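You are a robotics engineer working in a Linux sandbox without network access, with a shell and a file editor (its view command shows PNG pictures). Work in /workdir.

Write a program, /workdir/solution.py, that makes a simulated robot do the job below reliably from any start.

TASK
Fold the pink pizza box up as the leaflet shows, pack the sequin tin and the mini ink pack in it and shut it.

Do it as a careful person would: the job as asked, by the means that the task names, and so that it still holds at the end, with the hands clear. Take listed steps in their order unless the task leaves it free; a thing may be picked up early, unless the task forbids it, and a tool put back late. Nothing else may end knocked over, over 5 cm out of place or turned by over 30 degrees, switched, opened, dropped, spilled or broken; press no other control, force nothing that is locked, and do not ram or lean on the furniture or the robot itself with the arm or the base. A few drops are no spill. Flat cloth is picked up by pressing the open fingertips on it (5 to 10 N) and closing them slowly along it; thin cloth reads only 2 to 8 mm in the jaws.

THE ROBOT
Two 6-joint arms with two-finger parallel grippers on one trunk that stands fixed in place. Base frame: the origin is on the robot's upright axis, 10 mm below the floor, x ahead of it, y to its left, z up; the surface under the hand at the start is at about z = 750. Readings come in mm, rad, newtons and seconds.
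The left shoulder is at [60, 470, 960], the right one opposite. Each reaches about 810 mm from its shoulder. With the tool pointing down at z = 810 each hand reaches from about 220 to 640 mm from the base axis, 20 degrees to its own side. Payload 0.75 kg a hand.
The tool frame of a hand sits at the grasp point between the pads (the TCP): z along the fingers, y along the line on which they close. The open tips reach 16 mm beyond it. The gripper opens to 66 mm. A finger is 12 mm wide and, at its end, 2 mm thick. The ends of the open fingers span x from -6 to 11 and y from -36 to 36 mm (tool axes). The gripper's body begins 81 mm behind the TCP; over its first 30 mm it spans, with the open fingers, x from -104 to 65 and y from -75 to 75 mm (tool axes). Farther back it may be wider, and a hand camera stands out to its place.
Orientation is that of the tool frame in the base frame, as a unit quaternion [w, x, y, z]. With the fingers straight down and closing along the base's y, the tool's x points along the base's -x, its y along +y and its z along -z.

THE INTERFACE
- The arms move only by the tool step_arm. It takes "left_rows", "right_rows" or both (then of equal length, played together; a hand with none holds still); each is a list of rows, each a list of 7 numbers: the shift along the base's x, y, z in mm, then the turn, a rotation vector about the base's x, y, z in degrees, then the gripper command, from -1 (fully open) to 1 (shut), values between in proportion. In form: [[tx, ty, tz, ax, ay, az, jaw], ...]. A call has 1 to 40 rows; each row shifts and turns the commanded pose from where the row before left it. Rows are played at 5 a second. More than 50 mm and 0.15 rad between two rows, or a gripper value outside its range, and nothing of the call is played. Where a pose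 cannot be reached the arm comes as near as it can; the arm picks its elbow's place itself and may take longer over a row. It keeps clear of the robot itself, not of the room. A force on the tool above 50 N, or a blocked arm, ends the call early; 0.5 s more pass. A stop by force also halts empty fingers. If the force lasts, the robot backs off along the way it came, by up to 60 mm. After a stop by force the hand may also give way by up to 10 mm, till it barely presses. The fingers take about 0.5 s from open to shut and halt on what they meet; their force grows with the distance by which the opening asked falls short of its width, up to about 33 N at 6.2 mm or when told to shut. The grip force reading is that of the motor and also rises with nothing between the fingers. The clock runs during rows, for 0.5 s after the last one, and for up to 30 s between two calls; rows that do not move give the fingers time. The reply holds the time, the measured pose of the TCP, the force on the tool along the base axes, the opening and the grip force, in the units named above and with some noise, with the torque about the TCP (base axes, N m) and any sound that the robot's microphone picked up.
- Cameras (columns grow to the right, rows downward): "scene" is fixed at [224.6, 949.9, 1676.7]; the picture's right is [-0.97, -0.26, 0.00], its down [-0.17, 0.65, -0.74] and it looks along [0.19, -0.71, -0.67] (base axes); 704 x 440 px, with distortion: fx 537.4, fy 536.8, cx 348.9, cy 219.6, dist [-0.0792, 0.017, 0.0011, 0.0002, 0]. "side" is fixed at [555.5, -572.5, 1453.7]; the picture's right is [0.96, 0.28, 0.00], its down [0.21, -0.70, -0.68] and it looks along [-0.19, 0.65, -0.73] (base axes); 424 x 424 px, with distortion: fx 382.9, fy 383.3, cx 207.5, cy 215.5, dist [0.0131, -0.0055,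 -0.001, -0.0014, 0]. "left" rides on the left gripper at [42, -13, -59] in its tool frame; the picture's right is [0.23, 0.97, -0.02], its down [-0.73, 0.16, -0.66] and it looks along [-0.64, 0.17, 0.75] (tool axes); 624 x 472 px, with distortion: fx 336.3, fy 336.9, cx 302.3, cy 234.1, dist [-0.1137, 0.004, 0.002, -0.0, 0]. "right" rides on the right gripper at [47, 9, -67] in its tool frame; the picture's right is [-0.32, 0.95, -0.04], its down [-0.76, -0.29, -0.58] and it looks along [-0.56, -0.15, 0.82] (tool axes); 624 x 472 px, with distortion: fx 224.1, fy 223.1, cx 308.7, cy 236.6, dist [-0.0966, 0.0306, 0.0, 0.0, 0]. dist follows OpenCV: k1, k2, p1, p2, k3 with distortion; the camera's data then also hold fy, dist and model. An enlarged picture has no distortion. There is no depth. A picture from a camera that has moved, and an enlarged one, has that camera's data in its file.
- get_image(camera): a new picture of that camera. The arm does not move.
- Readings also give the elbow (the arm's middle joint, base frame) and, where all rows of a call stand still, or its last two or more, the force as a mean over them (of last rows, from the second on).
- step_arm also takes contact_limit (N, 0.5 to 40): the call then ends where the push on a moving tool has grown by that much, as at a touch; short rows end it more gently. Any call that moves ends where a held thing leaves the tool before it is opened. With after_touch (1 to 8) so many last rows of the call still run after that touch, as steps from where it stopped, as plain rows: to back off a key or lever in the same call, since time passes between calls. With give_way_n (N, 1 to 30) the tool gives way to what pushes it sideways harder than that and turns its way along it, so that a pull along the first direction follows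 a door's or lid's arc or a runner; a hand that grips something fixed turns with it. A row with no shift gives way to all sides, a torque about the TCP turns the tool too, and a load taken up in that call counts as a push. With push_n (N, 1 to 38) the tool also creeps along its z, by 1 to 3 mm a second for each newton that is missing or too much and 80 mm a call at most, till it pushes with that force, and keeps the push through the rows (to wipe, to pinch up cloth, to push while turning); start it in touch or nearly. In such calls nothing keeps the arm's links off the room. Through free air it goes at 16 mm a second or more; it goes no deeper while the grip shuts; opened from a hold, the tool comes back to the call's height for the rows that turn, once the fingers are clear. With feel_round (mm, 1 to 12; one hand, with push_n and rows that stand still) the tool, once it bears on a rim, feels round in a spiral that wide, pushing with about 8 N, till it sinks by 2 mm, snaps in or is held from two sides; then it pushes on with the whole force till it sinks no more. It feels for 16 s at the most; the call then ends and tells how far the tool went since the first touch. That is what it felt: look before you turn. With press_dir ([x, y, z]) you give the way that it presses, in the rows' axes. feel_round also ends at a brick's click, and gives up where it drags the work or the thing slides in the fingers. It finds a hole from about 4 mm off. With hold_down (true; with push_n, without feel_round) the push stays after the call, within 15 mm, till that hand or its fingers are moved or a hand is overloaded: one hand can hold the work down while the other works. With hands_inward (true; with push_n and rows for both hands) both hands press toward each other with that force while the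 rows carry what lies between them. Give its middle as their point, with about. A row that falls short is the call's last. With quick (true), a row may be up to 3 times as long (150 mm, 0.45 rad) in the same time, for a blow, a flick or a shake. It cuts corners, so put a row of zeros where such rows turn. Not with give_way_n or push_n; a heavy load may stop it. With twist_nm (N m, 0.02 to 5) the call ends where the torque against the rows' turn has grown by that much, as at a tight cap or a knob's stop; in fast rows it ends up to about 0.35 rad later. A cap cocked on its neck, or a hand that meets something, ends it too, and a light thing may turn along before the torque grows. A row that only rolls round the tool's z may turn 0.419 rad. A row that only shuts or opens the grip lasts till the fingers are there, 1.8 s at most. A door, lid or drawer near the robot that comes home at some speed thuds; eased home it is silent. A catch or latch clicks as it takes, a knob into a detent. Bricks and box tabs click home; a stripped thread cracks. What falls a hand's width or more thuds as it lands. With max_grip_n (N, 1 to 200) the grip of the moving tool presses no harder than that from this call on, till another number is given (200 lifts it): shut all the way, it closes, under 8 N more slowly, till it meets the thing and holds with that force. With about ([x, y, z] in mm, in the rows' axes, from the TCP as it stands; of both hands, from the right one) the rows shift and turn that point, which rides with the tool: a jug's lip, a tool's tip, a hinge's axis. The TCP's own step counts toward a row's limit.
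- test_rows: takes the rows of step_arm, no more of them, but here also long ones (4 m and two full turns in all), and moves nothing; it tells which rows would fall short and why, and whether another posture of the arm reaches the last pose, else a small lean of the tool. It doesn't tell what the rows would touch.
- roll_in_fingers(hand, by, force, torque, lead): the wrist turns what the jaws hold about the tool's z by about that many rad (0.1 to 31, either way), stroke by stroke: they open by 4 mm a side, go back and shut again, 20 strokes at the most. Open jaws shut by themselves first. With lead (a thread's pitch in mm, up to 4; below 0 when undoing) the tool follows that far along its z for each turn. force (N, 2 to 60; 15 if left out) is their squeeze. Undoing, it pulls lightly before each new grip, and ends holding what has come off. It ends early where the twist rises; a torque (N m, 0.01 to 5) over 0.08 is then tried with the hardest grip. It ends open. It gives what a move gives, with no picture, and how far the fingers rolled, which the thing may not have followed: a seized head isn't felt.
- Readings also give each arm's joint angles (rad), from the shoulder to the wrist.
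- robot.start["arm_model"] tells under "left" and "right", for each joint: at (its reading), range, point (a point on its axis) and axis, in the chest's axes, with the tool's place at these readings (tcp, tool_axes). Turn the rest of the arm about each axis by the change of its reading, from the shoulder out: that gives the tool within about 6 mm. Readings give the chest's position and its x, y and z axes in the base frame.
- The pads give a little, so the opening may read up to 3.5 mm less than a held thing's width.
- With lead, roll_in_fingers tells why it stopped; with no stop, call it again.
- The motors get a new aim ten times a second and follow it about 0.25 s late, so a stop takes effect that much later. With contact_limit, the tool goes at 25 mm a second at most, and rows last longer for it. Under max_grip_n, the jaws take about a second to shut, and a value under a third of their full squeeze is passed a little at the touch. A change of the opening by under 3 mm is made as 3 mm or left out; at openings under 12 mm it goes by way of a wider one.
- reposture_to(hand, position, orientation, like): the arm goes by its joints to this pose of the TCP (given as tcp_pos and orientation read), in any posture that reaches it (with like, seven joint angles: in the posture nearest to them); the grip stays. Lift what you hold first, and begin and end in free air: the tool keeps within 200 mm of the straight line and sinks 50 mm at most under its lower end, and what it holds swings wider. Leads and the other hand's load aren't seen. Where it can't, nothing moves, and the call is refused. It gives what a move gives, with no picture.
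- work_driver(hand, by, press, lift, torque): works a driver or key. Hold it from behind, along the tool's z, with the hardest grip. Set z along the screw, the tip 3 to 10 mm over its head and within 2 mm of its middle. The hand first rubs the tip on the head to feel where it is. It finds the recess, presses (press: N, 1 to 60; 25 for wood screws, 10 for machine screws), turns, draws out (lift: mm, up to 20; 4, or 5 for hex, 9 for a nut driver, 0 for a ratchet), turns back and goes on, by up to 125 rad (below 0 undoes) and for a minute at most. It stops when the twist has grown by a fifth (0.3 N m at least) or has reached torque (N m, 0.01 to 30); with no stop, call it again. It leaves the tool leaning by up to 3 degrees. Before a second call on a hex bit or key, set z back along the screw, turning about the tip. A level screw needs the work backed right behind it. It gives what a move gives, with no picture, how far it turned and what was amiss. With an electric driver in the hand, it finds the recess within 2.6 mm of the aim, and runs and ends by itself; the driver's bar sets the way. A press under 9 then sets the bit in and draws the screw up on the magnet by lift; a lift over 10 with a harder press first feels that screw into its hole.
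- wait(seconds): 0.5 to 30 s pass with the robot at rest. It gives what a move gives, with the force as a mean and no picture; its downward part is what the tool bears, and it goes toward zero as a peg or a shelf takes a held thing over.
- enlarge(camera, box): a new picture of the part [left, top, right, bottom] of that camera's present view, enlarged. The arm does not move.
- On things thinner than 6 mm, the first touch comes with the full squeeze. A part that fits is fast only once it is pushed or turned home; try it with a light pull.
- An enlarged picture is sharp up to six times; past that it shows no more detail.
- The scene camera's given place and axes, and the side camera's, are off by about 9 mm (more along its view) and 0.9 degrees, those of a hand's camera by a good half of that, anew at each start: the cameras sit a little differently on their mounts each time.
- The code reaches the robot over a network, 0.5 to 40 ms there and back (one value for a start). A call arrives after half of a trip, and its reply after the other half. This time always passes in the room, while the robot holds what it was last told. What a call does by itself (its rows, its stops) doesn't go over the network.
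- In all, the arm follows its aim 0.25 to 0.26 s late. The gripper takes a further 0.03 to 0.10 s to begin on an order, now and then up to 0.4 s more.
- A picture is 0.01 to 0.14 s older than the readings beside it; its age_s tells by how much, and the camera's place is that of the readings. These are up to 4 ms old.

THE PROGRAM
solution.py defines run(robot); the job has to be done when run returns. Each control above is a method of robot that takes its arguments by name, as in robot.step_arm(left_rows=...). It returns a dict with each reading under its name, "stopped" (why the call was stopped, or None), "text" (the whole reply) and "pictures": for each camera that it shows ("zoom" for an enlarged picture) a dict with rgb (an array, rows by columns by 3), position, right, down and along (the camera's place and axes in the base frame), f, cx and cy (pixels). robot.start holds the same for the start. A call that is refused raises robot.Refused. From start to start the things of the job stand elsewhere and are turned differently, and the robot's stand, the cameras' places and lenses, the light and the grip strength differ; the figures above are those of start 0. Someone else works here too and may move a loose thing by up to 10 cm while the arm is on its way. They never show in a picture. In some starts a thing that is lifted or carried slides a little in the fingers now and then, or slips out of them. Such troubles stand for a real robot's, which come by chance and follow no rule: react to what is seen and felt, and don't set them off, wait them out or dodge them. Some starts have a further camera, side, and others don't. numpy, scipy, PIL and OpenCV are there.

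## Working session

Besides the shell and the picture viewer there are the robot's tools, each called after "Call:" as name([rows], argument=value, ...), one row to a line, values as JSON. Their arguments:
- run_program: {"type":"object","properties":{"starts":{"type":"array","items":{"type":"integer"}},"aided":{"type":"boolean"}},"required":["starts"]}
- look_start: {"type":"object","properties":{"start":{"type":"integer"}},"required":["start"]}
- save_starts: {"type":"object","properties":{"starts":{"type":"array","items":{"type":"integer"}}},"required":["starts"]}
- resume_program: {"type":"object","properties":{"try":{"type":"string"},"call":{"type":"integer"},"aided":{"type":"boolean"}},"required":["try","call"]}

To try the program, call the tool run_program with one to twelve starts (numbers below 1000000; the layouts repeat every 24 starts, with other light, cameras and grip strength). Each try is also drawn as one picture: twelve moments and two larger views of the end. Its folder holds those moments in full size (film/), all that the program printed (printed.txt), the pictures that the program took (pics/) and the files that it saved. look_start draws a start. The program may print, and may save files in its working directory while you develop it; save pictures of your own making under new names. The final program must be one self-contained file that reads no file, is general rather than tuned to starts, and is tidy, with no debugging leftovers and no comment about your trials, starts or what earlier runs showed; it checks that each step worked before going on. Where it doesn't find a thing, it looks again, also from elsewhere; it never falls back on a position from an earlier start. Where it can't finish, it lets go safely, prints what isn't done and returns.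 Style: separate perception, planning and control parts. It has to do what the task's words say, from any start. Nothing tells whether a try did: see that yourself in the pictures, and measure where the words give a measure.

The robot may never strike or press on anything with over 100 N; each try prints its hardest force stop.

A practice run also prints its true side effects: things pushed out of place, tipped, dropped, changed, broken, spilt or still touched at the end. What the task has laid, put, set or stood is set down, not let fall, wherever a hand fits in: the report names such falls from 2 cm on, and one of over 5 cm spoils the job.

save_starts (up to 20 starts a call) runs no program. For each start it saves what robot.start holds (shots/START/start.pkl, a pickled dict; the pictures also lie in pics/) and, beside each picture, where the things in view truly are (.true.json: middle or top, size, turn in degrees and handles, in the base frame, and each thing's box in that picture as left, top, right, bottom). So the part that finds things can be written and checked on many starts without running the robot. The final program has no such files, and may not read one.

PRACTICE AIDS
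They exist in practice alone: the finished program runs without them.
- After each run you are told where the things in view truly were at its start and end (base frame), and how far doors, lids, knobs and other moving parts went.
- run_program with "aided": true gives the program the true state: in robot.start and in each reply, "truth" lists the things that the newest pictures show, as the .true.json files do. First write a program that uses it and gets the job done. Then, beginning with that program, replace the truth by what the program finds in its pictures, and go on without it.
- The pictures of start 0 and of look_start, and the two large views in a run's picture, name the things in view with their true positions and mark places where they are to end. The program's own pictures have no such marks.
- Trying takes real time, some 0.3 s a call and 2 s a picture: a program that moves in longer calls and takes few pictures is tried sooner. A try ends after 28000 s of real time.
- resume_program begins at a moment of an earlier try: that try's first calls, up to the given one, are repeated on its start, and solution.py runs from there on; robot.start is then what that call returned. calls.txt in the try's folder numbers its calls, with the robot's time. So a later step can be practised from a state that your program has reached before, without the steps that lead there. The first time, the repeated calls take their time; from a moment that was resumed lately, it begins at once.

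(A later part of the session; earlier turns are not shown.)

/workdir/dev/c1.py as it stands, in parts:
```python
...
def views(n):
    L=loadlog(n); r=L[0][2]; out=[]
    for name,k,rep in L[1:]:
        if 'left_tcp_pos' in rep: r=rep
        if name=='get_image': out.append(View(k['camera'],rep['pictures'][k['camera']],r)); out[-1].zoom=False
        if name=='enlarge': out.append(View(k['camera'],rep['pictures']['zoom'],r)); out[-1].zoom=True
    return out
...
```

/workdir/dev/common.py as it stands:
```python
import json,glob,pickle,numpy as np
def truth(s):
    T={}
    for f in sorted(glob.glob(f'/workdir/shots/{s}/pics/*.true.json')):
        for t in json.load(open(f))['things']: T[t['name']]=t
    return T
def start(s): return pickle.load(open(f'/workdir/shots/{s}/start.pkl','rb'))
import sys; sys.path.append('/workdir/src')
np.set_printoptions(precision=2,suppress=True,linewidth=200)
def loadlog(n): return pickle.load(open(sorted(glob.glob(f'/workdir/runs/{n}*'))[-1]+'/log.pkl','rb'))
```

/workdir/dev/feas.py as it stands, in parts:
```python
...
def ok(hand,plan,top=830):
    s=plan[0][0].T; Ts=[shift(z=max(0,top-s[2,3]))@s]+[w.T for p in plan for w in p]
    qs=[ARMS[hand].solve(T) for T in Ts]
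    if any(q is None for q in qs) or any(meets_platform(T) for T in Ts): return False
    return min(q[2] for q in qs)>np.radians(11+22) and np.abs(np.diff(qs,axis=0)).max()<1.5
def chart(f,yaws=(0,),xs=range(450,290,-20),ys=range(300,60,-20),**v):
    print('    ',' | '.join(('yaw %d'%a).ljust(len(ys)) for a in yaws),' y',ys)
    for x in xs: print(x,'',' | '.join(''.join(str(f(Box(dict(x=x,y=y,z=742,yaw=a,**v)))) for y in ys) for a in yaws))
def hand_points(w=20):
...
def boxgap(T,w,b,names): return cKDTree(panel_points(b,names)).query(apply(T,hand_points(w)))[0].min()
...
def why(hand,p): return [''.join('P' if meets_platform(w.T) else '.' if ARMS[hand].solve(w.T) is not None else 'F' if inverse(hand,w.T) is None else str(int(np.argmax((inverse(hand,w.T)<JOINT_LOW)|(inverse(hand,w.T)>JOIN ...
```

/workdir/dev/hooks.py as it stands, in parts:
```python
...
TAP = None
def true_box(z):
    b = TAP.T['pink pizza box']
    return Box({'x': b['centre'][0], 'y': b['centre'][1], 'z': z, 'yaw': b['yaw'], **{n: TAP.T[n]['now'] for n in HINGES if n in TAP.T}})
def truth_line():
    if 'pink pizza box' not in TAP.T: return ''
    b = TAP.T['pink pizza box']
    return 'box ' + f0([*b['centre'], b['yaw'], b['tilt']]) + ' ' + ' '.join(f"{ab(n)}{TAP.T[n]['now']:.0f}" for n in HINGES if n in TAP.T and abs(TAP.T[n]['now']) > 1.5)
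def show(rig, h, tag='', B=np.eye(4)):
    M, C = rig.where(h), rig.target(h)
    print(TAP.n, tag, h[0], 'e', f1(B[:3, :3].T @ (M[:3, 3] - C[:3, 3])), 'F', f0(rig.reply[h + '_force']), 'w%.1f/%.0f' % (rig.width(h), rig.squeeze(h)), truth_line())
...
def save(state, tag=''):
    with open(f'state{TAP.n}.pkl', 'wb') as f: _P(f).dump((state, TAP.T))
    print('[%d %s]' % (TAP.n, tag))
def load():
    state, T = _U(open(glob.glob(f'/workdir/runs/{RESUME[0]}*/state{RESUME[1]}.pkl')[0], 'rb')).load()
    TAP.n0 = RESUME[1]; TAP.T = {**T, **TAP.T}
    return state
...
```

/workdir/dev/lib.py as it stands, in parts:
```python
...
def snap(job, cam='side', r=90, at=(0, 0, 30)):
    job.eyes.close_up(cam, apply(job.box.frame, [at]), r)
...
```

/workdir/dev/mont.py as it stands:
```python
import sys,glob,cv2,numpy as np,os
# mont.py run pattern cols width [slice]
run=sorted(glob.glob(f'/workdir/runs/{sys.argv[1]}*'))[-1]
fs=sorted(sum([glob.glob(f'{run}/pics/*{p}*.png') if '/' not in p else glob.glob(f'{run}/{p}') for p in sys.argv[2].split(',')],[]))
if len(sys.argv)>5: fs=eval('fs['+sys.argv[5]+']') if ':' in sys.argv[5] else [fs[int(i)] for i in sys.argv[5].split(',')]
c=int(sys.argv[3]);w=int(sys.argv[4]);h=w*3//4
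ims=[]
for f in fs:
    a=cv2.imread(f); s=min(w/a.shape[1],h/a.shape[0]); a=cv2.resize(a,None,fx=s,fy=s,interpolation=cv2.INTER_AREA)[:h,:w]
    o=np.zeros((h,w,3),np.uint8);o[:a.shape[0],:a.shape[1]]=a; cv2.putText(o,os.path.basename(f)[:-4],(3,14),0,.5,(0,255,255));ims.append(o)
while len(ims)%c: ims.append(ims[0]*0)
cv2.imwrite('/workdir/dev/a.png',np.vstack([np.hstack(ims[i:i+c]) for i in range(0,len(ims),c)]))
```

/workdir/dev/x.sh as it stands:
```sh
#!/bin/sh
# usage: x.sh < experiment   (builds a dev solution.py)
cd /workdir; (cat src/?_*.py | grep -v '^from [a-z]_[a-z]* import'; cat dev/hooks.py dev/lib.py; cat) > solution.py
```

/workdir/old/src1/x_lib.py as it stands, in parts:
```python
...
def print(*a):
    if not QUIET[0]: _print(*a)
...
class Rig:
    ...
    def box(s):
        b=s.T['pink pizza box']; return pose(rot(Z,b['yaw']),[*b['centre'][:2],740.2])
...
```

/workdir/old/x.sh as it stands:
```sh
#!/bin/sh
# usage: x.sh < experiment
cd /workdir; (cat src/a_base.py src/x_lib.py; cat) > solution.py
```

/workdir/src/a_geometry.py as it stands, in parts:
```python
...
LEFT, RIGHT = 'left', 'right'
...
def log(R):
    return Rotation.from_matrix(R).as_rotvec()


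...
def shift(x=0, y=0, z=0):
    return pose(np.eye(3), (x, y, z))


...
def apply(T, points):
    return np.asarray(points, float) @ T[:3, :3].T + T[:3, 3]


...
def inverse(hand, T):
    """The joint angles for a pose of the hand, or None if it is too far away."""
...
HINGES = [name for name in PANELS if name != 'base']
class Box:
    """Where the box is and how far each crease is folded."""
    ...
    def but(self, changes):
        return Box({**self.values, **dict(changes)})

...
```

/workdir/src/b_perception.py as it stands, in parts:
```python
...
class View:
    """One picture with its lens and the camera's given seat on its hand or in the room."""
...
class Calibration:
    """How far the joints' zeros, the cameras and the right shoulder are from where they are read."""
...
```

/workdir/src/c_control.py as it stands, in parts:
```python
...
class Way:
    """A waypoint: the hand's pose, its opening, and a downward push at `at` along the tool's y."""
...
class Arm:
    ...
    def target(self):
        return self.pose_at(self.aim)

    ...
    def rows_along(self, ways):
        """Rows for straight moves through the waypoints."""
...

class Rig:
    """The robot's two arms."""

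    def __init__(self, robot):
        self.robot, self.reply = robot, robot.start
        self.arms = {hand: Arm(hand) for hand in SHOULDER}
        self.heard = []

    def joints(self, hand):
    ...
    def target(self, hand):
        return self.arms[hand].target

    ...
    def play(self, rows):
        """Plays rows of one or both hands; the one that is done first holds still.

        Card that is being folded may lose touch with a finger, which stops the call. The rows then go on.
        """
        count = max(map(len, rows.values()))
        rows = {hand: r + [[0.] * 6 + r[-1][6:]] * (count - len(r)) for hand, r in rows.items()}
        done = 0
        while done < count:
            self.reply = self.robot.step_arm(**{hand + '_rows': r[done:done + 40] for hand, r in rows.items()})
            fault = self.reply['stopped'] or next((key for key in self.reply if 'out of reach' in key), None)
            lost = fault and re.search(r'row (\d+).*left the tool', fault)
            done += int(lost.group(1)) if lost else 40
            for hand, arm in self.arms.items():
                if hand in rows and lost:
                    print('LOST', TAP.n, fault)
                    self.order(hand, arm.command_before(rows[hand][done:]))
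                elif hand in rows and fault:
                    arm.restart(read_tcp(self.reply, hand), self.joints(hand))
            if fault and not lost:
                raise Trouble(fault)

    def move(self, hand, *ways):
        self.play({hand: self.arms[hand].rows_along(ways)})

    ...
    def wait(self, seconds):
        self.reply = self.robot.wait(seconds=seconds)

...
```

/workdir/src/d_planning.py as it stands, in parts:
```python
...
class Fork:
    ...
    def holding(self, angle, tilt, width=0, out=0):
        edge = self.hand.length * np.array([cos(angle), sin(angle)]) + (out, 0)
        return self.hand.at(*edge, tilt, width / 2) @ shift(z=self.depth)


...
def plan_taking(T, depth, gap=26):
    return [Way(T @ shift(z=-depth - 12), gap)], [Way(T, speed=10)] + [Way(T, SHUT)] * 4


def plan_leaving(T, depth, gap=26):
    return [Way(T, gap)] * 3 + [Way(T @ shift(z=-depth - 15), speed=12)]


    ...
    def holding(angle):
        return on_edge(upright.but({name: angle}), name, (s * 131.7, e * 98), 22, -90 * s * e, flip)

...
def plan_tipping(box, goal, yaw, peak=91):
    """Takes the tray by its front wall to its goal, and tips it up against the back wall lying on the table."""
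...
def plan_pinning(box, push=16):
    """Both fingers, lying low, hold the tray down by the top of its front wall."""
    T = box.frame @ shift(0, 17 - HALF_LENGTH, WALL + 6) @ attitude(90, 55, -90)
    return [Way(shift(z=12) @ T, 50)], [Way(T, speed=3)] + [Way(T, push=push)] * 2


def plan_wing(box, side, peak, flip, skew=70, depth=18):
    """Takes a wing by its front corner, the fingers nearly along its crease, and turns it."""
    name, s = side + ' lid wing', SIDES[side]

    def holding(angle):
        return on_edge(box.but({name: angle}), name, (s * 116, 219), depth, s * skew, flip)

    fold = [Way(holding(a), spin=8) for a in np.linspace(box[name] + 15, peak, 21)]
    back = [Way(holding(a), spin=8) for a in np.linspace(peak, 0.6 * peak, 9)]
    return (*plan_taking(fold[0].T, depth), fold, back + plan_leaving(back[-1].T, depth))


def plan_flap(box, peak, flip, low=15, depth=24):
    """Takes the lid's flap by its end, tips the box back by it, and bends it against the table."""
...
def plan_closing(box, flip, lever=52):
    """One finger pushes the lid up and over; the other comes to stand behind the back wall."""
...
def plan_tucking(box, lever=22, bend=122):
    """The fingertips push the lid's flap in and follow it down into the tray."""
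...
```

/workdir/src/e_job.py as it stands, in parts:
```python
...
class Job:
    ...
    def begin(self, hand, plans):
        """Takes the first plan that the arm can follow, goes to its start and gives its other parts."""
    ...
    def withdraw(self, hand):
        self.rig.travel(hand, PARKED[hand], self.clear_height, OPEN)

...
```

View /workdir/dev/a.png

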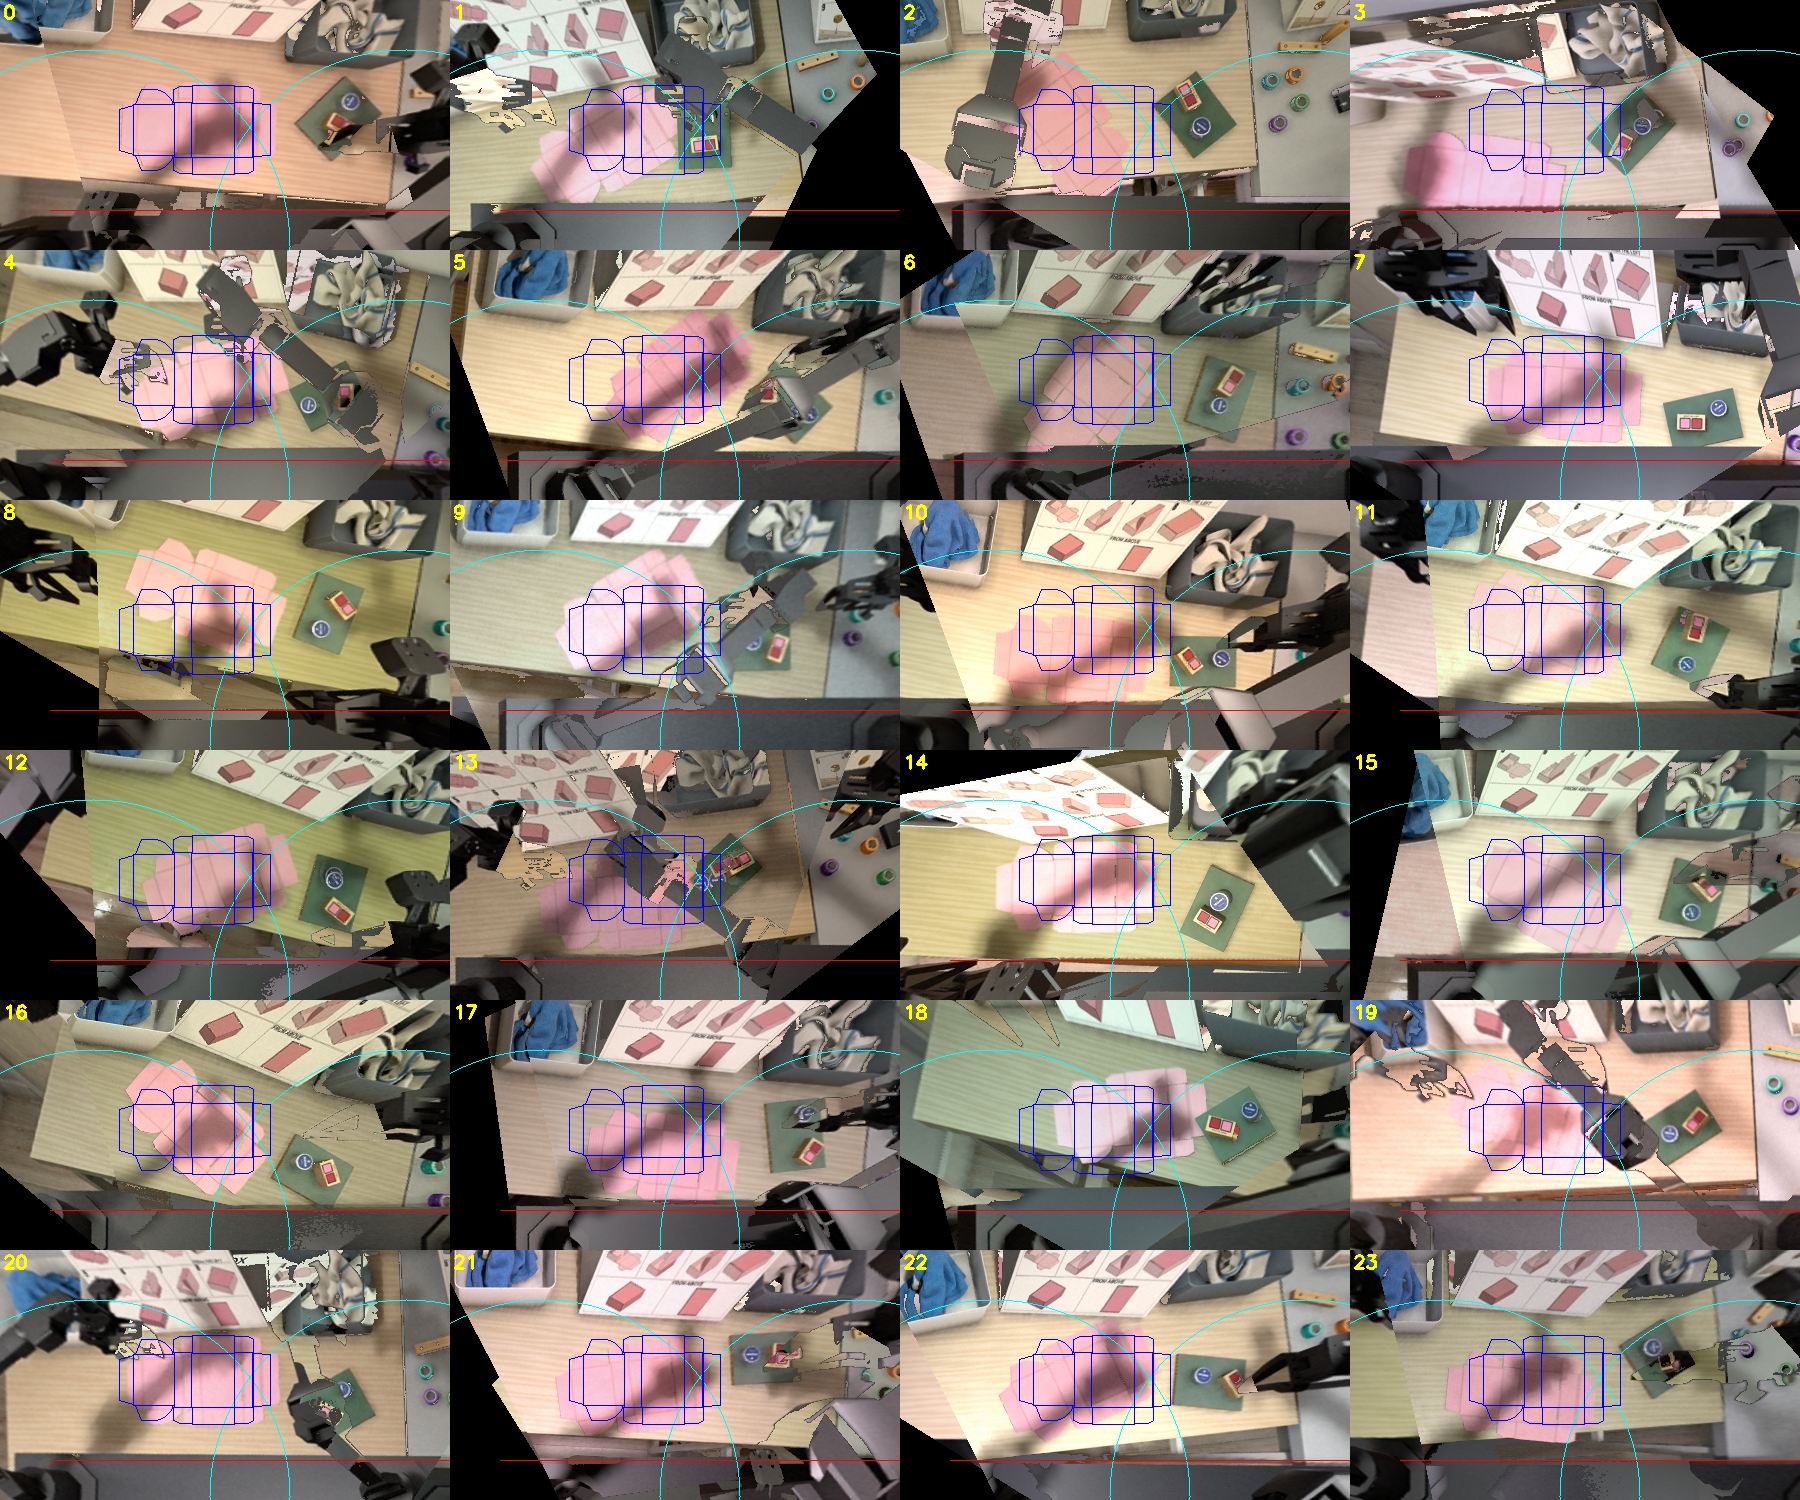

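```bash
cd /workdir && cat >> src/c_control.py <<'E'

    def move_both(self, left, right):
        """Both hands pass their waypoints in step."""
        rows = {LEFT: [], RIGHT: []}
        for ways in zip(left, right):
            for hand, part in padded({h: self.arms[h].rows_along([way]) for h, way in zip(rows, ways)}).items():
                rows[hand] += part
        self.play(rows)
E
python - <<'E'
p='/workdir/src/c_control.py'; s=open(p).read()
s=s.replace('''        count = max(map(len, rows.values()))
        rows = {hand: r + [[0.] * 6 + r[-1][6:]] * (count - len(r)) for hand, r in rows.items()}
        done = 0
        while done < count:''','''        rows, done = padded(rows), 0
        while done < max(map(len, rows.values())):''')
s=s.replace('''class Rig:''','''def padded(rows):
    """The hands' rows at equal length: the hand that is done first holds still."""
    count = max(map(len, rows.values()))
    return {hand: r + [[0.] * 6 + r[-1][6:]] * (count - len(r)) for hand, r in rows.items()}


class Rig:''')
s=s.replace("Plays rows of one or both hands; the one that is done first holds still.","Plays rows of one or both hands.")
open(p,'w').write(s)
E
cd dev && python -c "
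from feas import *
kw=dict(yaws=(-30,-20,-10,0,10),xs=range(440,310,-30),ys=range(200,20,-20))
def ch(n,f,v): print(n); chart(lambda b:f(b) or '.',**kw,**v)
up={**tray,'back wall':39,'lid flap':58}
ch('close',lambda b:ok(LEFT,plan_closing(b,1),920)+2*ok(LEFT,plan_closing(b,-1),920),up)
ch('tuck',lambda b:1*ok(RIGHT,plan_tucking(b),900),up)
b=Box(dict(x=385,y=110,z=742,yaw=-5,**up))
for f in (1,-1):
    p=plan_closing(b,f); print(why(LEFT,p)); print(np.degrees([inverse(LEFT,w.T) for w in p[0]+p[1][::5]+p[3][-1:]]).round()); print(p[1][0].T[:3,0],min(apply(w.T,hand_points(w.jaw))[:,2].min() for w in p[1])-742, boxgap(p[1][0].T,30,b,['lid']))
"
```

```text
close
     yaw -30   | yaw -20   | yaw -10   | yaw 0     | yaw 10     y range(200, 20, -20)
440  ......... | 333333333 | 333333311 | 333333111 | 333311111
410  333333333 | 333333333 | 333333331 | 333333111 | 333331111
380  333333333 | 333333333 | 333333333 | 333333311 | 333333111
350  333333333 | 333333333 | 333333333 | 333333311 | 333333111
320  333333333 | 333333333 | 333333333 | 333333331 | 111111111
tuck
     yaw -30   | yaw -20   | yaw -10   | yaw 0     | yaw 10     y range(200, 20, -20)
440  1.1111111 | 111111111 | 111111111 | 111111111 | ..1111111
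410  11....111 | 111111111 | 111111111 | 111111111 | .11111111
380  1111..... | 111111111 | 111111111 | 111111111 | 111111111
350  111111... | 111111111 | 111111111 | 111111111 | 111111111
320  1111111.. | ..1111111 | 111111111 | 111111111 | 111111111
['.', '......................', '........', '.....', '.']
[[ 10.  36. 115. -66.  76.  62.]
 [ -1.  41. 117. -77.  70.  66.]
 [ -9.  32. 119. -79.  64.  57.]
 [-16.  32. 118. -82.  59.  54.]
 [-19.  33. 116. -85.  58.  55.]
 [-25.  30. 114. -74.  46.  40.]
 [-31.  31. 110. -56.  37.  20.]]
[-1.    0.09  0.  ] 22.493386898644076 7.683373480887823
['.', '......................', '........', '.....', '.']
[[  10.   36.  115.  -66.   76. -118.]
 [  -1.   41.  117.  -77.   70. -114.]
 [  -9.   32.  119.  -79.   64. -123.]
 [ -16.   32.  118.  -82.   59. -126.]
 [ -19.   33.  116.  -85.   58. -125.]
 [ -25.   30.  114.  -74.   46. -140.]
 [ -31.   31.  110.  -56.   37. -160.]]
[ 1.   -0.09  0.  ] 22.493386898644076 7.683373480887843
```

```bash
cd /workdir && cat > dev/e3.py <<'E'
RESUME=('051',434)
def main(robot):
    job = begin(robot); rig = job.rig
    rig.move(RIGHT, Way(shift(y=-25) @ rig.target(RIGHT))); job.withdraw(RIGHT)
    goal = job.box.but({'x': 385, 'y': 110, 'yaw': -5})
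    take, tip, back = job.begin(LEFT, [plan_tipping(job.box, goal, 0, 0)]); rig.move(LEFT, *take, *tip[:3], *back[-5:]); job.look()
    for side, flip in (('left', -1),):
        take, fold, back = job.begin(LEFT, [plan_wing(job.box, side, 152, f) for f in (flip, -flip)])
        rig.move(LEFT, *take); show(rig, LEFT, 'take')
        for i in range(0, len(fold), 7): rig.move(LEFT, *fold[i:i + 7]); show(rig, LEFT, 'wing')
        rig.wait(10); rig.move(LEFT, *back); job.look(); save(job, 'wing')
    take, fold, back = job.begin(LEFT, [plan_flap(job.box, 110, -1)])
    rig.move(LEFT, *take); show(rig, LEFT, 'take')
    for i in range(0, len(fold), 8): rig.move(LEFT, *fold[i:i + 8]); show(rig, LEFT, 'flap')
    rig.wait(5); snap(job, 'scene', 200, (0, 100, 50)); rig.move(LEFT, *back); job.look(); save(job, 'flap')
    pin, = job.begin(RIGHT, [plan_pinning(job.box)]); rig.move(RIGHT, *pin); show(rig, RIGHT, 'pin')
    over, down, home, leave = job.begin(LEFT, [plan_closing(job.box, 1)])
    for i in range(0, len(over), 5): rig.move(LEFT, *over[i:i + 5]); show(rig, LEFT, 'over')
    snap(job, 'side', 120, (0, 0, 70))
    ready, push, rdown, rleave = plan_tucking(job.box)
    rig.move(RIGHT, Way(shift(z=6) @ pin[0].T), Way(pin[0].T @ shift(z=-75)), Way(ready[0].T @ shift(z=-50)), *ready); show(rig, RIGHT, 'ready'); snap(job, 'side', 120, (0, 0, 70))
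    for i in range(0, len(push), 5): rig.move(RIGHT, *push[i:i + 5]); show(rig, RIGHT, 'push')
    for i in (0, 4): rig.move_both(down[i:i + 4], rdown[i:i + 4]); show(rig, RIGHT, 'down')
    snap(job, 'side', 120, (0, 0, 70))
    rig.move(RIGHT, *rleave); show(rig, RIGHT, 'left go')
    rig.move(LEFT, *home); show(rig, LEFT, 'home'); job.leave = leave; save(job, 'home')
    rig.move(LEFT, *leave); job.withdraw(RIGHT); job.look(); save(job)
E
python - <<'E'
p='/workdir/dev/hooks.py'; s=open(p).read()
s=s.replace("if n in TAP.T and abs(TAP.T[n]['now']) > 1.5)","if n in TAP.T and abs(TAP.T[n]['now']) > 1.5 and not (latched and 'lid' not in n and n != 'back wall' and abs(TAP.T[n]['now'] - 90) < 6))")
s=s.replace("    b = TAP.T['pink pizza box']\n    return 'box '","    b = TAP.T['pink pizza box']; latched = TAP.T.get('back wall', {'now': 0})['now'] > 10\n    return 'box '")
open(p,'w').write(s)
E
dev/x.sh < dev/e3.py
```

```text
(no output)
```

Call:
resume_program(try="051_start0", call=434, aided=true)

```text
start 0: the program crashed; ended at 1102 s after 39 calls; force stops 0; side effects: none; picture: runs/052_start0/film.png
truly, at the start (base frame, mm): pink pizza box middle [417.0, 109.0, 750.0], turned -2.0 degrees; sequin tin middle [489.0, -254.0, 766.0], turned -36.0 degrees; pink pizza box inside top [417.0, 110.0, 751.0], turned -2.0 degrees; mini ink pack middle [420.0, -230.0, 766.0], turned -120.0 degrees; pink pizza box left side middle [310.0, 112.0, 750.0], turned to -0.0 degrees (shut 90.0, open 0.0); pink pizza box left back ear middle [314.0, 202.0, 750.0], turned to 0.0 degrees (shut 90.0, open 0.0); small project board middle [444.0, -245.0, 753.0], turned 44.0 degrees; pink pizza box inner wall middle [412.0, -38.0, 750.0], turned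 to 0.0 degrees (shut 90.0, open 0.0); pink pizza box back wall middle [420.0, 199.0, 750.0], turned to -0.0 degrees (shut 90.0, open 0.0); pink pizza box left front ear middle [308.0, 21.0, 750.0], turned to -0.0 degrees (shut 90.0, open 0.0); pink pizza box wall top middle [413.0, -10.0, 750.0], turned to -0.0 degrees (shut 90.0, open 0.0); pink pizza box left lid wing middle [326.0, 293.0, 750.0], turned to 0.0 degrees (shut 90.0, open 0.0); pink pizza box front wall middle [414.0, 18.0, 750.0], turned to -0.0 degrees (shut 90.0, open 0.0); pink pizza box lid middle [423.0, 286.0, 750.0], turned to 0.0 degrees (shut 90.0, open 0.0); pink pizza box right side middle [524.0, 105.0, 750.0], turned to -0.0 degrees (shut 90.0, open 0.0); pink pizza box right back ear middle [527.0, 195.0, 750.0], turned to 0.0 degrees (shut 90.0, open 0.0)
truly, at the end (base frame, mm): pink pizza box middle [329.0, 104.0, 750.0], turned -25.0 degrees; sequin tin middle [489.0, -254.0, 766.0], turned -36.0 degrees; pink pizza box inside top [330.0, 105.0, 751.0], turned -25.0 degrees; mini ink pack middle [420.0, -230.0, 766.0], turned -120.0 degrees; pink pizza box lid flap middle [414.0, 289.0, 873.0], turned to 62.6 degrees (shut 90.0, open 0.0); pink pizza box left lid wing middle [320.0, 272.0, 834.0], turned to 87.1 degrees (shut 90.0, open 0.0); small project board middle [444.0, -245.0, 753.0], turned 44.0 degrees; pink pizza box lid middle [395.0, 247.0, 816.0], turned to -0.5 degrees (shut 90.0, open 0.0); pink pizza box right lid wing middle [462.0, 206.0, 834.0], turned to 87.6 degrees (shut 90.0, open 0.0); purple dotty washi roll middle [315.0, -468.0, 756.0], turned -100.0 degrees; teal dotty washi roll middle [418.0, -487.0, 756.0], turned -139.0 degrees; pink pizza box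 left back ear middle [307.0, 185.0, 777.0], turned to 86.5 degrees (shut 90.0, open 0.0); pink pizza box back wall middle [365.0, 182.0, 766.0], turned to 35.6 degrees (shut 90.0, open 0.0); pink pizza box right front ear middle [350.0, 26.0, 776.0], turned to 89.6 degrees (shut 90.0, open 0.0); pink pizza box wall top middle [303.0, 47.0, 803.0], turned to 83.8 degrees (shut 90.0, open 0.0); pink pizza box right back ear middle [404.0, 140.0, 776.0], turned to 87.4 degrees (shut 90.0, open 0.0)
truly, parts that move: pink pizza box left side turns from 90 (shut) to 0 (open) degrees: -0 at the start, -0 to 89.2 on the way, 89.2 at the end; pink pizza box left back ear turns from 90 (shut) to 0 (open) degrees: 0 at the start, 0 to 89.5 on the way, 86.5 at the end; pink pizza box inner wall turns from 90 (shut) to 0 (open) degrees: 0 at the start, 0 to 95.4 on the way, 95.4 at the end; pink pizza box back wall turns from 90 (shut) to 0 (open) degrees: -0 at the start, -0 to 88.8 on the way, 35.6 at the end; pink pizza box left front ear turns from 90 (shut) to 0 (open) degrees: -0 at the start, -0 to 89.6 on the way, 89.6 at the end; pink pizza box wall top turns from 90 (shut) to 0 (open) degrees: -0 at the start, -0 to 89 on the way, 83.8 at the end; pink pizza box left lid wing turns from 90 (shut) to 0 (open) degrees: 0 at the start, 0 to 146.4 on the way, 87.1 at the end; pink pizza box front wall turns from 90 (shut) to 0 (open) degrees: -0 at the start, -0 to 90.5 on the way, 89.5 at the end
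    box 383 116 750 -5 0 WT84 BW36 RLW88
449 take l e 1.1 -0.1 0.6 F -7 2 6 w0.9/33 box 386 113 756 -4 3 WT84 BW36 LLW13 RLW88
450 wing l e 1.4 0.1 1.4 F -8 3 1 w0.9/33 box 388 114 755 -3 3 WT84 BW35 LLW53 RLW88
451 wing l e 2.1 1.5 1.2 F -10 2 1 w0.9/33 box 389 115 754 -4 2 WT84 BW35 LLW102 RLW88
452 wing l e 2.8 1.2 4.0 F -12 2 3 w0.9/33 box 392 114 767 -2 10 WT84 BW35 L9 LF-13 LLW146 RLW88
    box 329 102 750 -25 0 WT84 BW38 LF-2 LLW87 RLW88
[460 wing]
463 take l e 1.0 -0.5 1.3 F 2 1 4 w0.9/33 box 329 102 750 -25 0 WT84 BW38 LF-2 LLW87 RLW88
464 flap l e -0.2 1.6 0.3 F 13 -3 -3 w0.9/33 box 330 104 763 -25 10 WT84 BW36 L2 LF49 LLW87 RLW88
465 flap l e 1.4 -0.3 2.3 F -7 8 2 w0.9/33 box 331 107 773 -25 21 WT84 BW36 L2 LF108 LLW87 RLW88
    box 329 104 750 -25 0 WT84 BW36 LF63 LLW87 RLW88
[473 flap]
Traceback (most recent call last):
  File "solution.py", line 1250, in run
    try: main(TAP)
         ~~~~^^^^^
  File "solution.py", line 1292, in main
    pin, = job.begin(RIGHT, [plan_pinning(job.box)]); rig.move(RIGHT, *pin); show(rig, RIGHT, 'pin')
           ~~~~~~~~~^^^^^^^^^^^^^^^^^^^^^^^^^^^^^^^^
  File "solution.py", line 1117, in begin
    raise Trouble(f'the {hand} arm cannot reach its work')
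<run_path>.Trouble: the right arm cannot reach its work
```

```bash
cd /workdir/dev && python -c "
from common import *
L=loadlog('052')
for i,(n,k,r) in enumerate(L):
  if 451<=434+i<=458:
    b=[t for t in r.get('truth',[]) if t['name']=='pink pizza box']
    print(434+i,n,len(k.get('left_rows',[])),r.get('left_tcp_pos'),r.get('left_grip_width'),r.get('left_grip_force'),r.get('time'),b and (b[0]['centre'],b[0]['yaw'],b[0]['tilt']))
print(np.round(L[454-434][1]['left_rows'],1))
"
```

```text
451 step_arm 7 [327.6, 289.4, 867.9] 0.9 32.9 1047.2 ([389.0, 115.0, 754.0], -4.0, 2)
452 step_arm 7 [353.4, 298.5, 856.2] 0.9 33.0 1049.2 ([392.0, 114.0, 767.0], -2.0, 10)
453 wait 0 [353.9, 298.4, 856.0] 0.9 33.2 1059.7 ([392.0, 114.0, 765.0], -2.0, 9)
454 step_arm 16 [320.6, 307.7, 894.5] 25.8 0.1 1063.7 ([329.0, 102.0, 750.0], -25.0, 0)
455 step_arm 1 [319.8, 308.2, 911.9] 25.8 0.1 1064.4 ([329.0, 102.0, 750.0], -25.0, 0)
456 step_arm 33 [370.3, 367.8, 1101.6] 66.0 0.1 1071.5 ([329.0, 102.0, 750.0], -25.0, 0)
457 step_arm 2 [370.4, 368.0, 1101.9] 66.0 0.1 1072.4 ([329.0, 102.0, 750.0], -25.0, 0)
458 enlarge 0 None None None None ([329.0, 102.0, 750.0], -25.0, 0)
[[ 0.   0.   0.   0.  -0.  -0.   1. ]
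 [-2.8 -1.3  4.9 -0.3 -3.9 -2.5  1. ]
 [-2.8 -1.3  4.9 -0.3 -3.9 -2.5  1. ]
 [-3.5 -2.   2.7 -0.7 -6.1 -4.5  1. ]
 [-3.9 -1.7  2.3 -0.8 -6.1 -4.5  1. ]
 [-4.3 -1.4  1.8 -0.8 -6.1 -4.5  1. ]
 [-4.3 -2.   1.8 -1.  -6.  -4.2  1. ]
 [-4.9 -0.8  0.8 -0.8 -6.1 -4.5  1. ]
 [-5.  -0.5  0.3 -0.8 -6.1 -4.5  1. ]
 [-5.1 -0.2 -0.2 -0.8 -6.1 -4.5  1. ]
 [ 0.   0.   0.   0.   0.   0.   0.2]
 [ 0.   0.   0.   0.   0.   0.   0.2]
 [ 0.   0.   0.   0.   0.   0.   0.2]
 [ 5.7  7.  12.6 -0.  -0.3  0.2  0.2]
 [ 0.3  6.8  8.7  0.2  0.   0.1  0.2]
 [ 0.3  6.7  8.7  0.2  0.   0.1  0.2]]
```

```bash
cd /workdir && python - <<'E'
p='/workdir/src/d_planning.py'; s=open(p).read()
s=s.replace('''    back = [Way(holding(a), spin=8) for a in np.linspace(peak, 0.6 * peak, 9)]
    return (*plan_taking(fold[0].T, depth), fold, back + plan_leaving(back[-1].T, depth))''','''    back = [Way(holding(a)) for a in np.linspace(peak, 0.66 * peak, 24)]
    return (*plan_taking(fold[0].T, depth), fold, back + plan_leaving(back[-1].T, depth, 34))''')
open(p,'w').write(s)
p='/workdir/dev/e3.py'; s=open(p).read()
a=s.index("    for side, flip"); b=s.index("    pin, =")
s=s[:a]+"    save(job)\n"+s[b:]
s=s.replace("('051',434)","('052',473)").replace("    rig.move(RIGHT, Way(shift(y=-25) @ rig.target(RIGHT))); job.withdraw(RIGHT)\n","")
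open(p,'w').write(s)
E
dev/x.sh < dev/e3.py
```

```text
(no output)
```

Call:
resume_program(try="052_start0", call=473, aided=true)

```text
start 0: the program ran to its end; ended at 1172 s after 38 calls; force stops 0; side effects: none; picture: runs/053_start0/film.png
truly, at the start (base frame, mm): pink pizza box middle [417.0, 109.0, 750.0], turned -2.0 degrees; sequin tin middle [489.0, -254.0, 766.0], turned -36.0 degrees; pink pizza box inside top [417.0, 110.0, 751.0], turned -2.0 degrees; mini ink pack middle [420.0, -230.0, 766.0], turned -120.0 degrees; pink pizza box left side middle [310.0, 112.0, 750.0], turned to -0.0 degrees (shut 90.0, open 0.0); pink pizza box left back ear middle [314.0, 202.0, 750.0], turned to 0.0 degrees (shut 90.0, open 0.0); small project board middle [444.0, -245.0, 753.0], turned 44.0 degrees; pink pizza box inner wall middle [412.0, -38.0, 750.0], turned to 0.0 degrees (shut 90.0, open 0.0); pink pizza box back wall middle [420.0, 199.0, 750.0], turned to -0.0 degrees (shut 90.0, open 0.0); pink pizza box left front ear middle [308.0, 21.0, 750.0], turned to -0.0 degrees (shut 90.0, open 0.0); pink pizza box wall top middle [413.0, -10.0, 750.0], turned to -0.0 degrees (shut 90.0, open 0.0); pink pizza box left lid wing middle [326.0, 293.0, 750.0], turned to 0.0 degrees (shut 90.0, open 0.0); pink pizza box front wall middle [414.0, 18.0, 750.0], turned to -0.0 degrees (shut 90.0, open 0.0); pink pizza box lid middle [423.0, 286.0, 750.0], turned to 0.0 degrees (shut 90.0, open 0.0); pink pizza box right side middle [524.0, 105.0, 750.0], turned to -0.0 degrees (shut 90.0, open 0.0); pink pizza box right back ear middle [527.0, 195.0, 750.0], turned to 0.0 degrees (shut 90.0, open 0.0)
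truly, at the end (base frame, mm): pink pizza box middle [377.0, 110.0, 750.0], turned -7.0 degrees; sequin tin middle [489.0, -254.0, 766.0], turned -36.0 degrees; pink pizza box inside top [377.0, 111.0, 751.0], turned -7.0 degrees; mini ink pack middle [420.0, -230.0, 766.0], turned -120.0 degrees; small project board middle [444.0, -245.0, 753.0], turned 44.0 degrees; purple dotty washi roll middle [315.0, -468.0, 756.0], turned -100.0 degrees; teal dotty washi roll middle [418.0, -487.0, 756.0], turned -139.0 degrees; pink pizza box wall top middle [369.0, 47.0, 802.0], turned to 95.5 degrees (shut 90.0, open 0.0); pink pizza box left back ear middle [332.0, 178.0, 776.0], turned to 89.5 degrees (shut 90.0, open 0.0); pink pizza box back wall middle [385.0, 175.0, 777.0], turned to 87.7 degrees (shut 90.0, open 0.0); pink pizza box front wall middle [369.0, 45.0, 777.0], turned to 89.5 degrees (shut 90.0, open 0.0); pink pizza box lid middle [377.0, 115.0, 802.0], turned to 92.8 degrees (shut 90.0, open 0.0); pink pizza box right back ear middle [437.0, 165.0, 776.0], turned to 89.5 degrees (shut 90.0, open 0.0); pink pizza box inner wall middle [369.0, 50.0, 776.0], turned to 83.7 degrees (shut 90.0, open 0.0); pink pizza box lid flap middle [370.0, 54.0, 779.0], turned to 87.0 degrees (shut 90.0, open 0.0); orange dotty washi roll middle [395.0, -563.0, 756.0], turned 127.0 degrees
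truly, parts that move: pink pizza box left side turns from 90 (shut) to 0 (open) degrees: -0 at the start, -0 to 89.8 on the way, 89.8 at the end; pink pizza box left back ear turns from 90 (shut) to 0 (open) degrees: 0 at the start, 0 to 90.1 on the way, 89.5 at the end; pink pizza box inner wall turns from 90 (shut) to 0 (open) degrees: 0 at the start, 0 to 96.6 on the way, 83.7 at the end; pink pizza box back wall turns from 90 (shut) to 0 (open) degrees: -0 at the start, -0 to 90.6 on the way, 87.7 at the end; pink pizza box left front ear turns from 90 (shut) to 0 (open) degrees: -0 at the start, -0 to 89.7 on the way, 89.6 at the end; pink pizza box wall top turns from 90 (shut) to 0 (open) degrees: -0 at the start, -0 to 96.9 on the way, 95.5 at the end; pink pizza box left lid wing turns from 90 (shut) to 0 (open) degrees: 0 at the start, 0 to 146.4 on the way, 88.1 at the end; pink pizza box front wall turns from 90 (shut) to 0 (open) degrees: -0 at the start, -0 to 89.7 on the way, 89.5 at the end
    box 381 116 750 -5 0 WT82 IW97 BW36 LF62 LLW87 RLW88
[482 ]
485 pin r e -1.1 -1.9 -1.3 F 6 8 19 w49.5/0 box 381 116 753 -5 3 BW36 LF62 LLW87 RLW88
488 over l e -2.6 1.0 -1.2 F 10 -0 -7 w29.9/0 box 381 115 753 -5 2 WT96 BW55 LF62 LLW87 RLW88
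489 over l e -1.0 0.1 -2.0 F -7 4 5 w66.0/0 box 381 115 753 -5 2 WT97 IW84 BW86 L3 LF62 LLW87 RLW88
490 over l e -0.2 0.6 -0.6 F -8 6 5 w66.0/0 box 381 115 753 -5 2 WT97 IW84 BW90 L19 LF62 LLW87 RLW88
491 over l e 0.1 1.5 -0.0 F -1 3 -5 w66.0/0 box 381 115 753 -5 2 WT97 IW84 BW90 L47 LF62 LLW87 RLW88
492 over l e 0.4 3.4 2.2 F -4 9 -1 w65.8/0 box 381 115 752 -5 2 WT97 IW84 BW91 L54 LF62 LLW88 RLW89
494 ready r e 0.9 0.4 0.3 F -7 -8 2 w49.6/0 box 380 106 750 -5 0 WT97 IW84 BW90 L49 LF74 LLW88 RLW88
496 push r e 0.1 -1.2 -0.7 F -7 -9 5 w49.6/0 box 380 106 750 -5 0 IW84 BW85 L58 LF98 LLW88 RLW89
497 push r e 1.6 -2.0 -1.0 F -7 -11 4 w49.6/0 box 380 106 750 -5 0 IW84 BW85 L58 LF120 LLW88 RLW89
498 down r e -0.1 -2.9 -3.2 F 2 2 3 w49.6/0 box 380 106 750 -5 0 IW84 BW85 L67 LF121 LLW88 RLW89
499 down r e 0.5 -2.0 -2.9 F 1 2 3 w49.6/0 box 380 108 750 -5 0 IW84 BW86 L78 LF121 LLW88 RLW88
501 left go r e 0.7 0.3 -0.3 F 7 9 -6 w49.6/0 box 377 104 750 -6 0 IW84 BW87 L78 LF95 LLW88 RLW88
502 home l e -1.3 -0.6 1.2 F -7 4 5 w66.0/0 box 378 106 751 -6 0 IW84 BW88 L91 LF88 LLW88 RLW88
[502 home]
    box 377 110 750 -7 0 IW84 BW88 L93 LF87 LLW88 RLW88
[511 ]
```

```bash
cd /workdir && ls runs/053*/pics | grep png | tr '\n' ' '; python dev/mont.py 053 zoom,left 3 420 4:10; grep -i heard runs/053*/printed.txt
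```

```text
539_zoom.png 547_zoom.png 548_zoom.png 549_zoom.png 560_zoom.png 562_zoom.png 567_zoom.png 576_zoom.png 577_zoom.png 578_zoom.png 
```

View /workdir/dev/a.png

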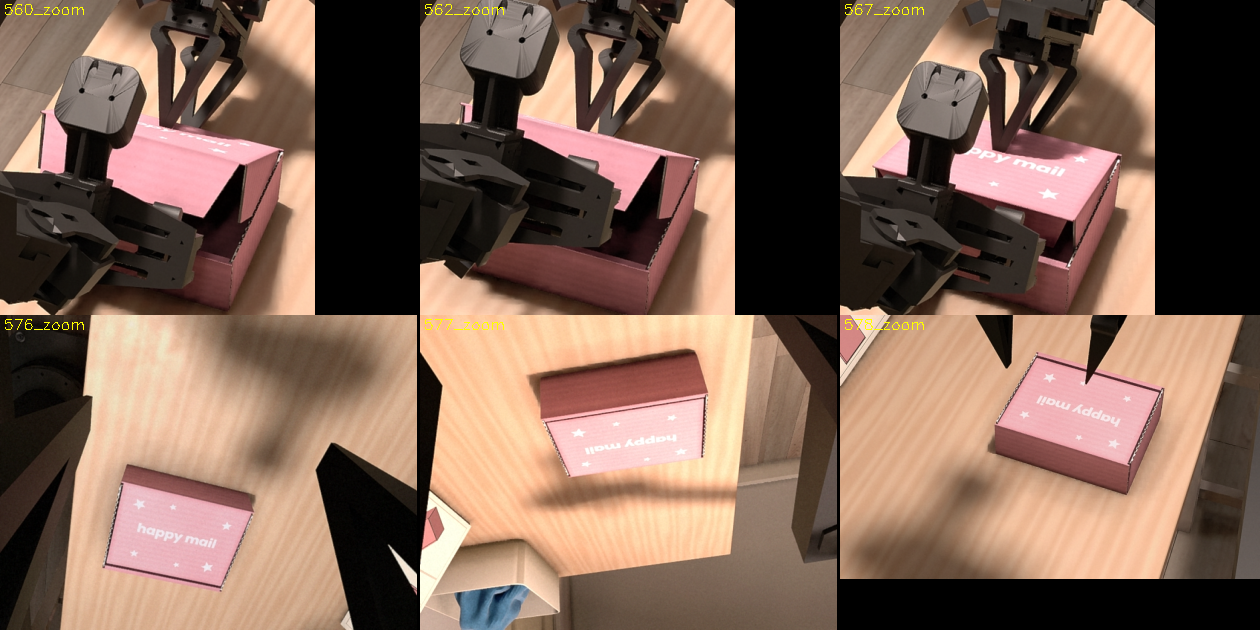

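```bash
cd /workdir
cat > dev/looks.py <<'E'
from common import *
from b_perception import *
def looks(run):
    """yields (views, calibration, box, truth angles)"""
    d=sorted(glob.glob(f'/workdir/runs/{run}*'))[-1]; L=pickle.load(open(d+'/log.pkl','rb')); N=pickle.load(open(d+'/notes.pkl','rb'))
    for note in N:
        if note[0]!='look': continue
        _,n,values,errors=note[:4]; views=[]; i=n-1
        while L[i][0] in('enlarge','get_image'): i-=1
        for name,k,r in L[i+1:n]: views.append(View(k['camera'],list(r['pictures'].values())[0],L[i][2]))
        yield views,Calibration(errors),Box(values)
def tile(ims,c,w):
    h=w*3//4; out=[]
    for a in ims:
        if a.ndim==2: a=cv2.cvtColor(np.clip(a,0,255).astype(np.uint8),cv2.COLOR_GRAY2RGB)
        s=min(w/a.shape[1],h/a.shape[0]); a=cv2.resize(a,None,fx=s,fy=s,interpolation=cv2.INTER_AREA)[:h,:w]; o=np.zeros((h,w,3),np.uint8); o[:a.shape[0],:a.shape[1]]=a; out.append(o)
    while len(out)%c: out.append(out[0]*0)
    cv2.imwrite('/workdir/dev/a.png',np.vstack([np.hstack(out[i:i+c]) for i in range(0,len(out),c)])[:,:,::-1])
E
cd dev && python -c "
from looks import *
import os
for r in range(32,54):
    r='%03d'%r
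    try: print(r,[' '.join(''.join(w[0] for w in n.split())+'%d'%b[n] for n in HINGES if b[n]>3 and abs(b[n]-89)>3) for v,c,b in looks(r)])
    except Exception as e: print(r,e)
A=list(looks('041')); ims=[v.rgb for i in (1,-4,-2) for v in A[i][0]]; tile(ims,3,560)
"
```

```text
032 ['', 'rs15', 'rs25', 'rs50', 'rs59', 'rs63', 'rs68']
033 ['rs68', 'rs68', 'rs73', 'rs79', 'rs85']
034 ['rs79', 'rs78', 'rs78', 'rs78', 'rs78', 'rs78', 'rs78', 'rs78', 'rs77', 'rs77', 'rs77', 'rs77', 'rs77', 'rs77', 'rs77', 'rs77']
035 ['rs78', 'rs78']
036 ['ls11 rs78']
037 ['ls10 rs78']
038 ['ls10 rs78', 'ls17 rs78', 'ls17 rs78', 'ls17 rs78', 'ls17 rs78', 'ls17 rs78', 'ls18 rs78', 'ls18 rs78', 'ls18 rs78', 'ls18 rs78', 'ls18 rs78', 'ls18 rs78', 'ls18 rs78', 'ls18 rs78']
039 ['ls10 rs78', 'ls10 rs78', 'ls10 rs78', 'ls10 rs78', 'ls10 rs78', 'ls10 rs78', 'ls10 rs78', 'ls10 rs78', 'ls10 rs78', 'ls10 rs78', 'ls10 rs78', 'ls10 rs78', 'ls10 rs78', 'ls10 rs78']
040 []
041 ['ls22 rs78', 'ls49 rs78', 'ls49 rs77', 'ls81 rs77', 'ls80 rs76', 'ls80 rs79 rfe77', 'ls81 lfe76 rs79 rfe77', 'ls81 lfe76 rs79 rfe77 rbe76', 'ls81 lfe76 lbe77 rs79 rfe77 rbe76']
042 ['ls81 lfe76 lbe77 rs78 rfe77 rbe76']
043 ['iw17 ls81 lfe76 lbe76 rs79 rfe76 rbe76', 'iw17 ls81 lfe76 lbe76 rs78 rfe76 rbe76']
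044 ['iw65 ls81 lfe76 lbe76 rs78 rfe77 rbe76']
045 ['fw67 ls65 lfe100 lbe76 rs63 rfe101 rbe75']
046 ['fw28 iw16 ls78 lfe76 lbe76 rs77 rfe77 rbe76', 'fw50 wt46 iw6 ls81 lfe81 lbe76 rs80 rfe80 rbe75']
047 ['ls81 rs79', 'iw19 ls79 rs79', 'fw33 iw7 ls79 rs79', 'fw33 iw7 ls79 rs78']
048 []
049 ['fw51 wt22 iw76 ls81 rs80']
050 ['']
051 ['wt85 iw93 bw37', 'wt85 iw94 bw36']
052 ['wt83 iw95 bw36', 'wt83 iw95 bw37', 'wt83 iw95 bw35 lf62']
053 ['wt82 iw96 bw35 lf62', 'wt95 iw83 l92']
```

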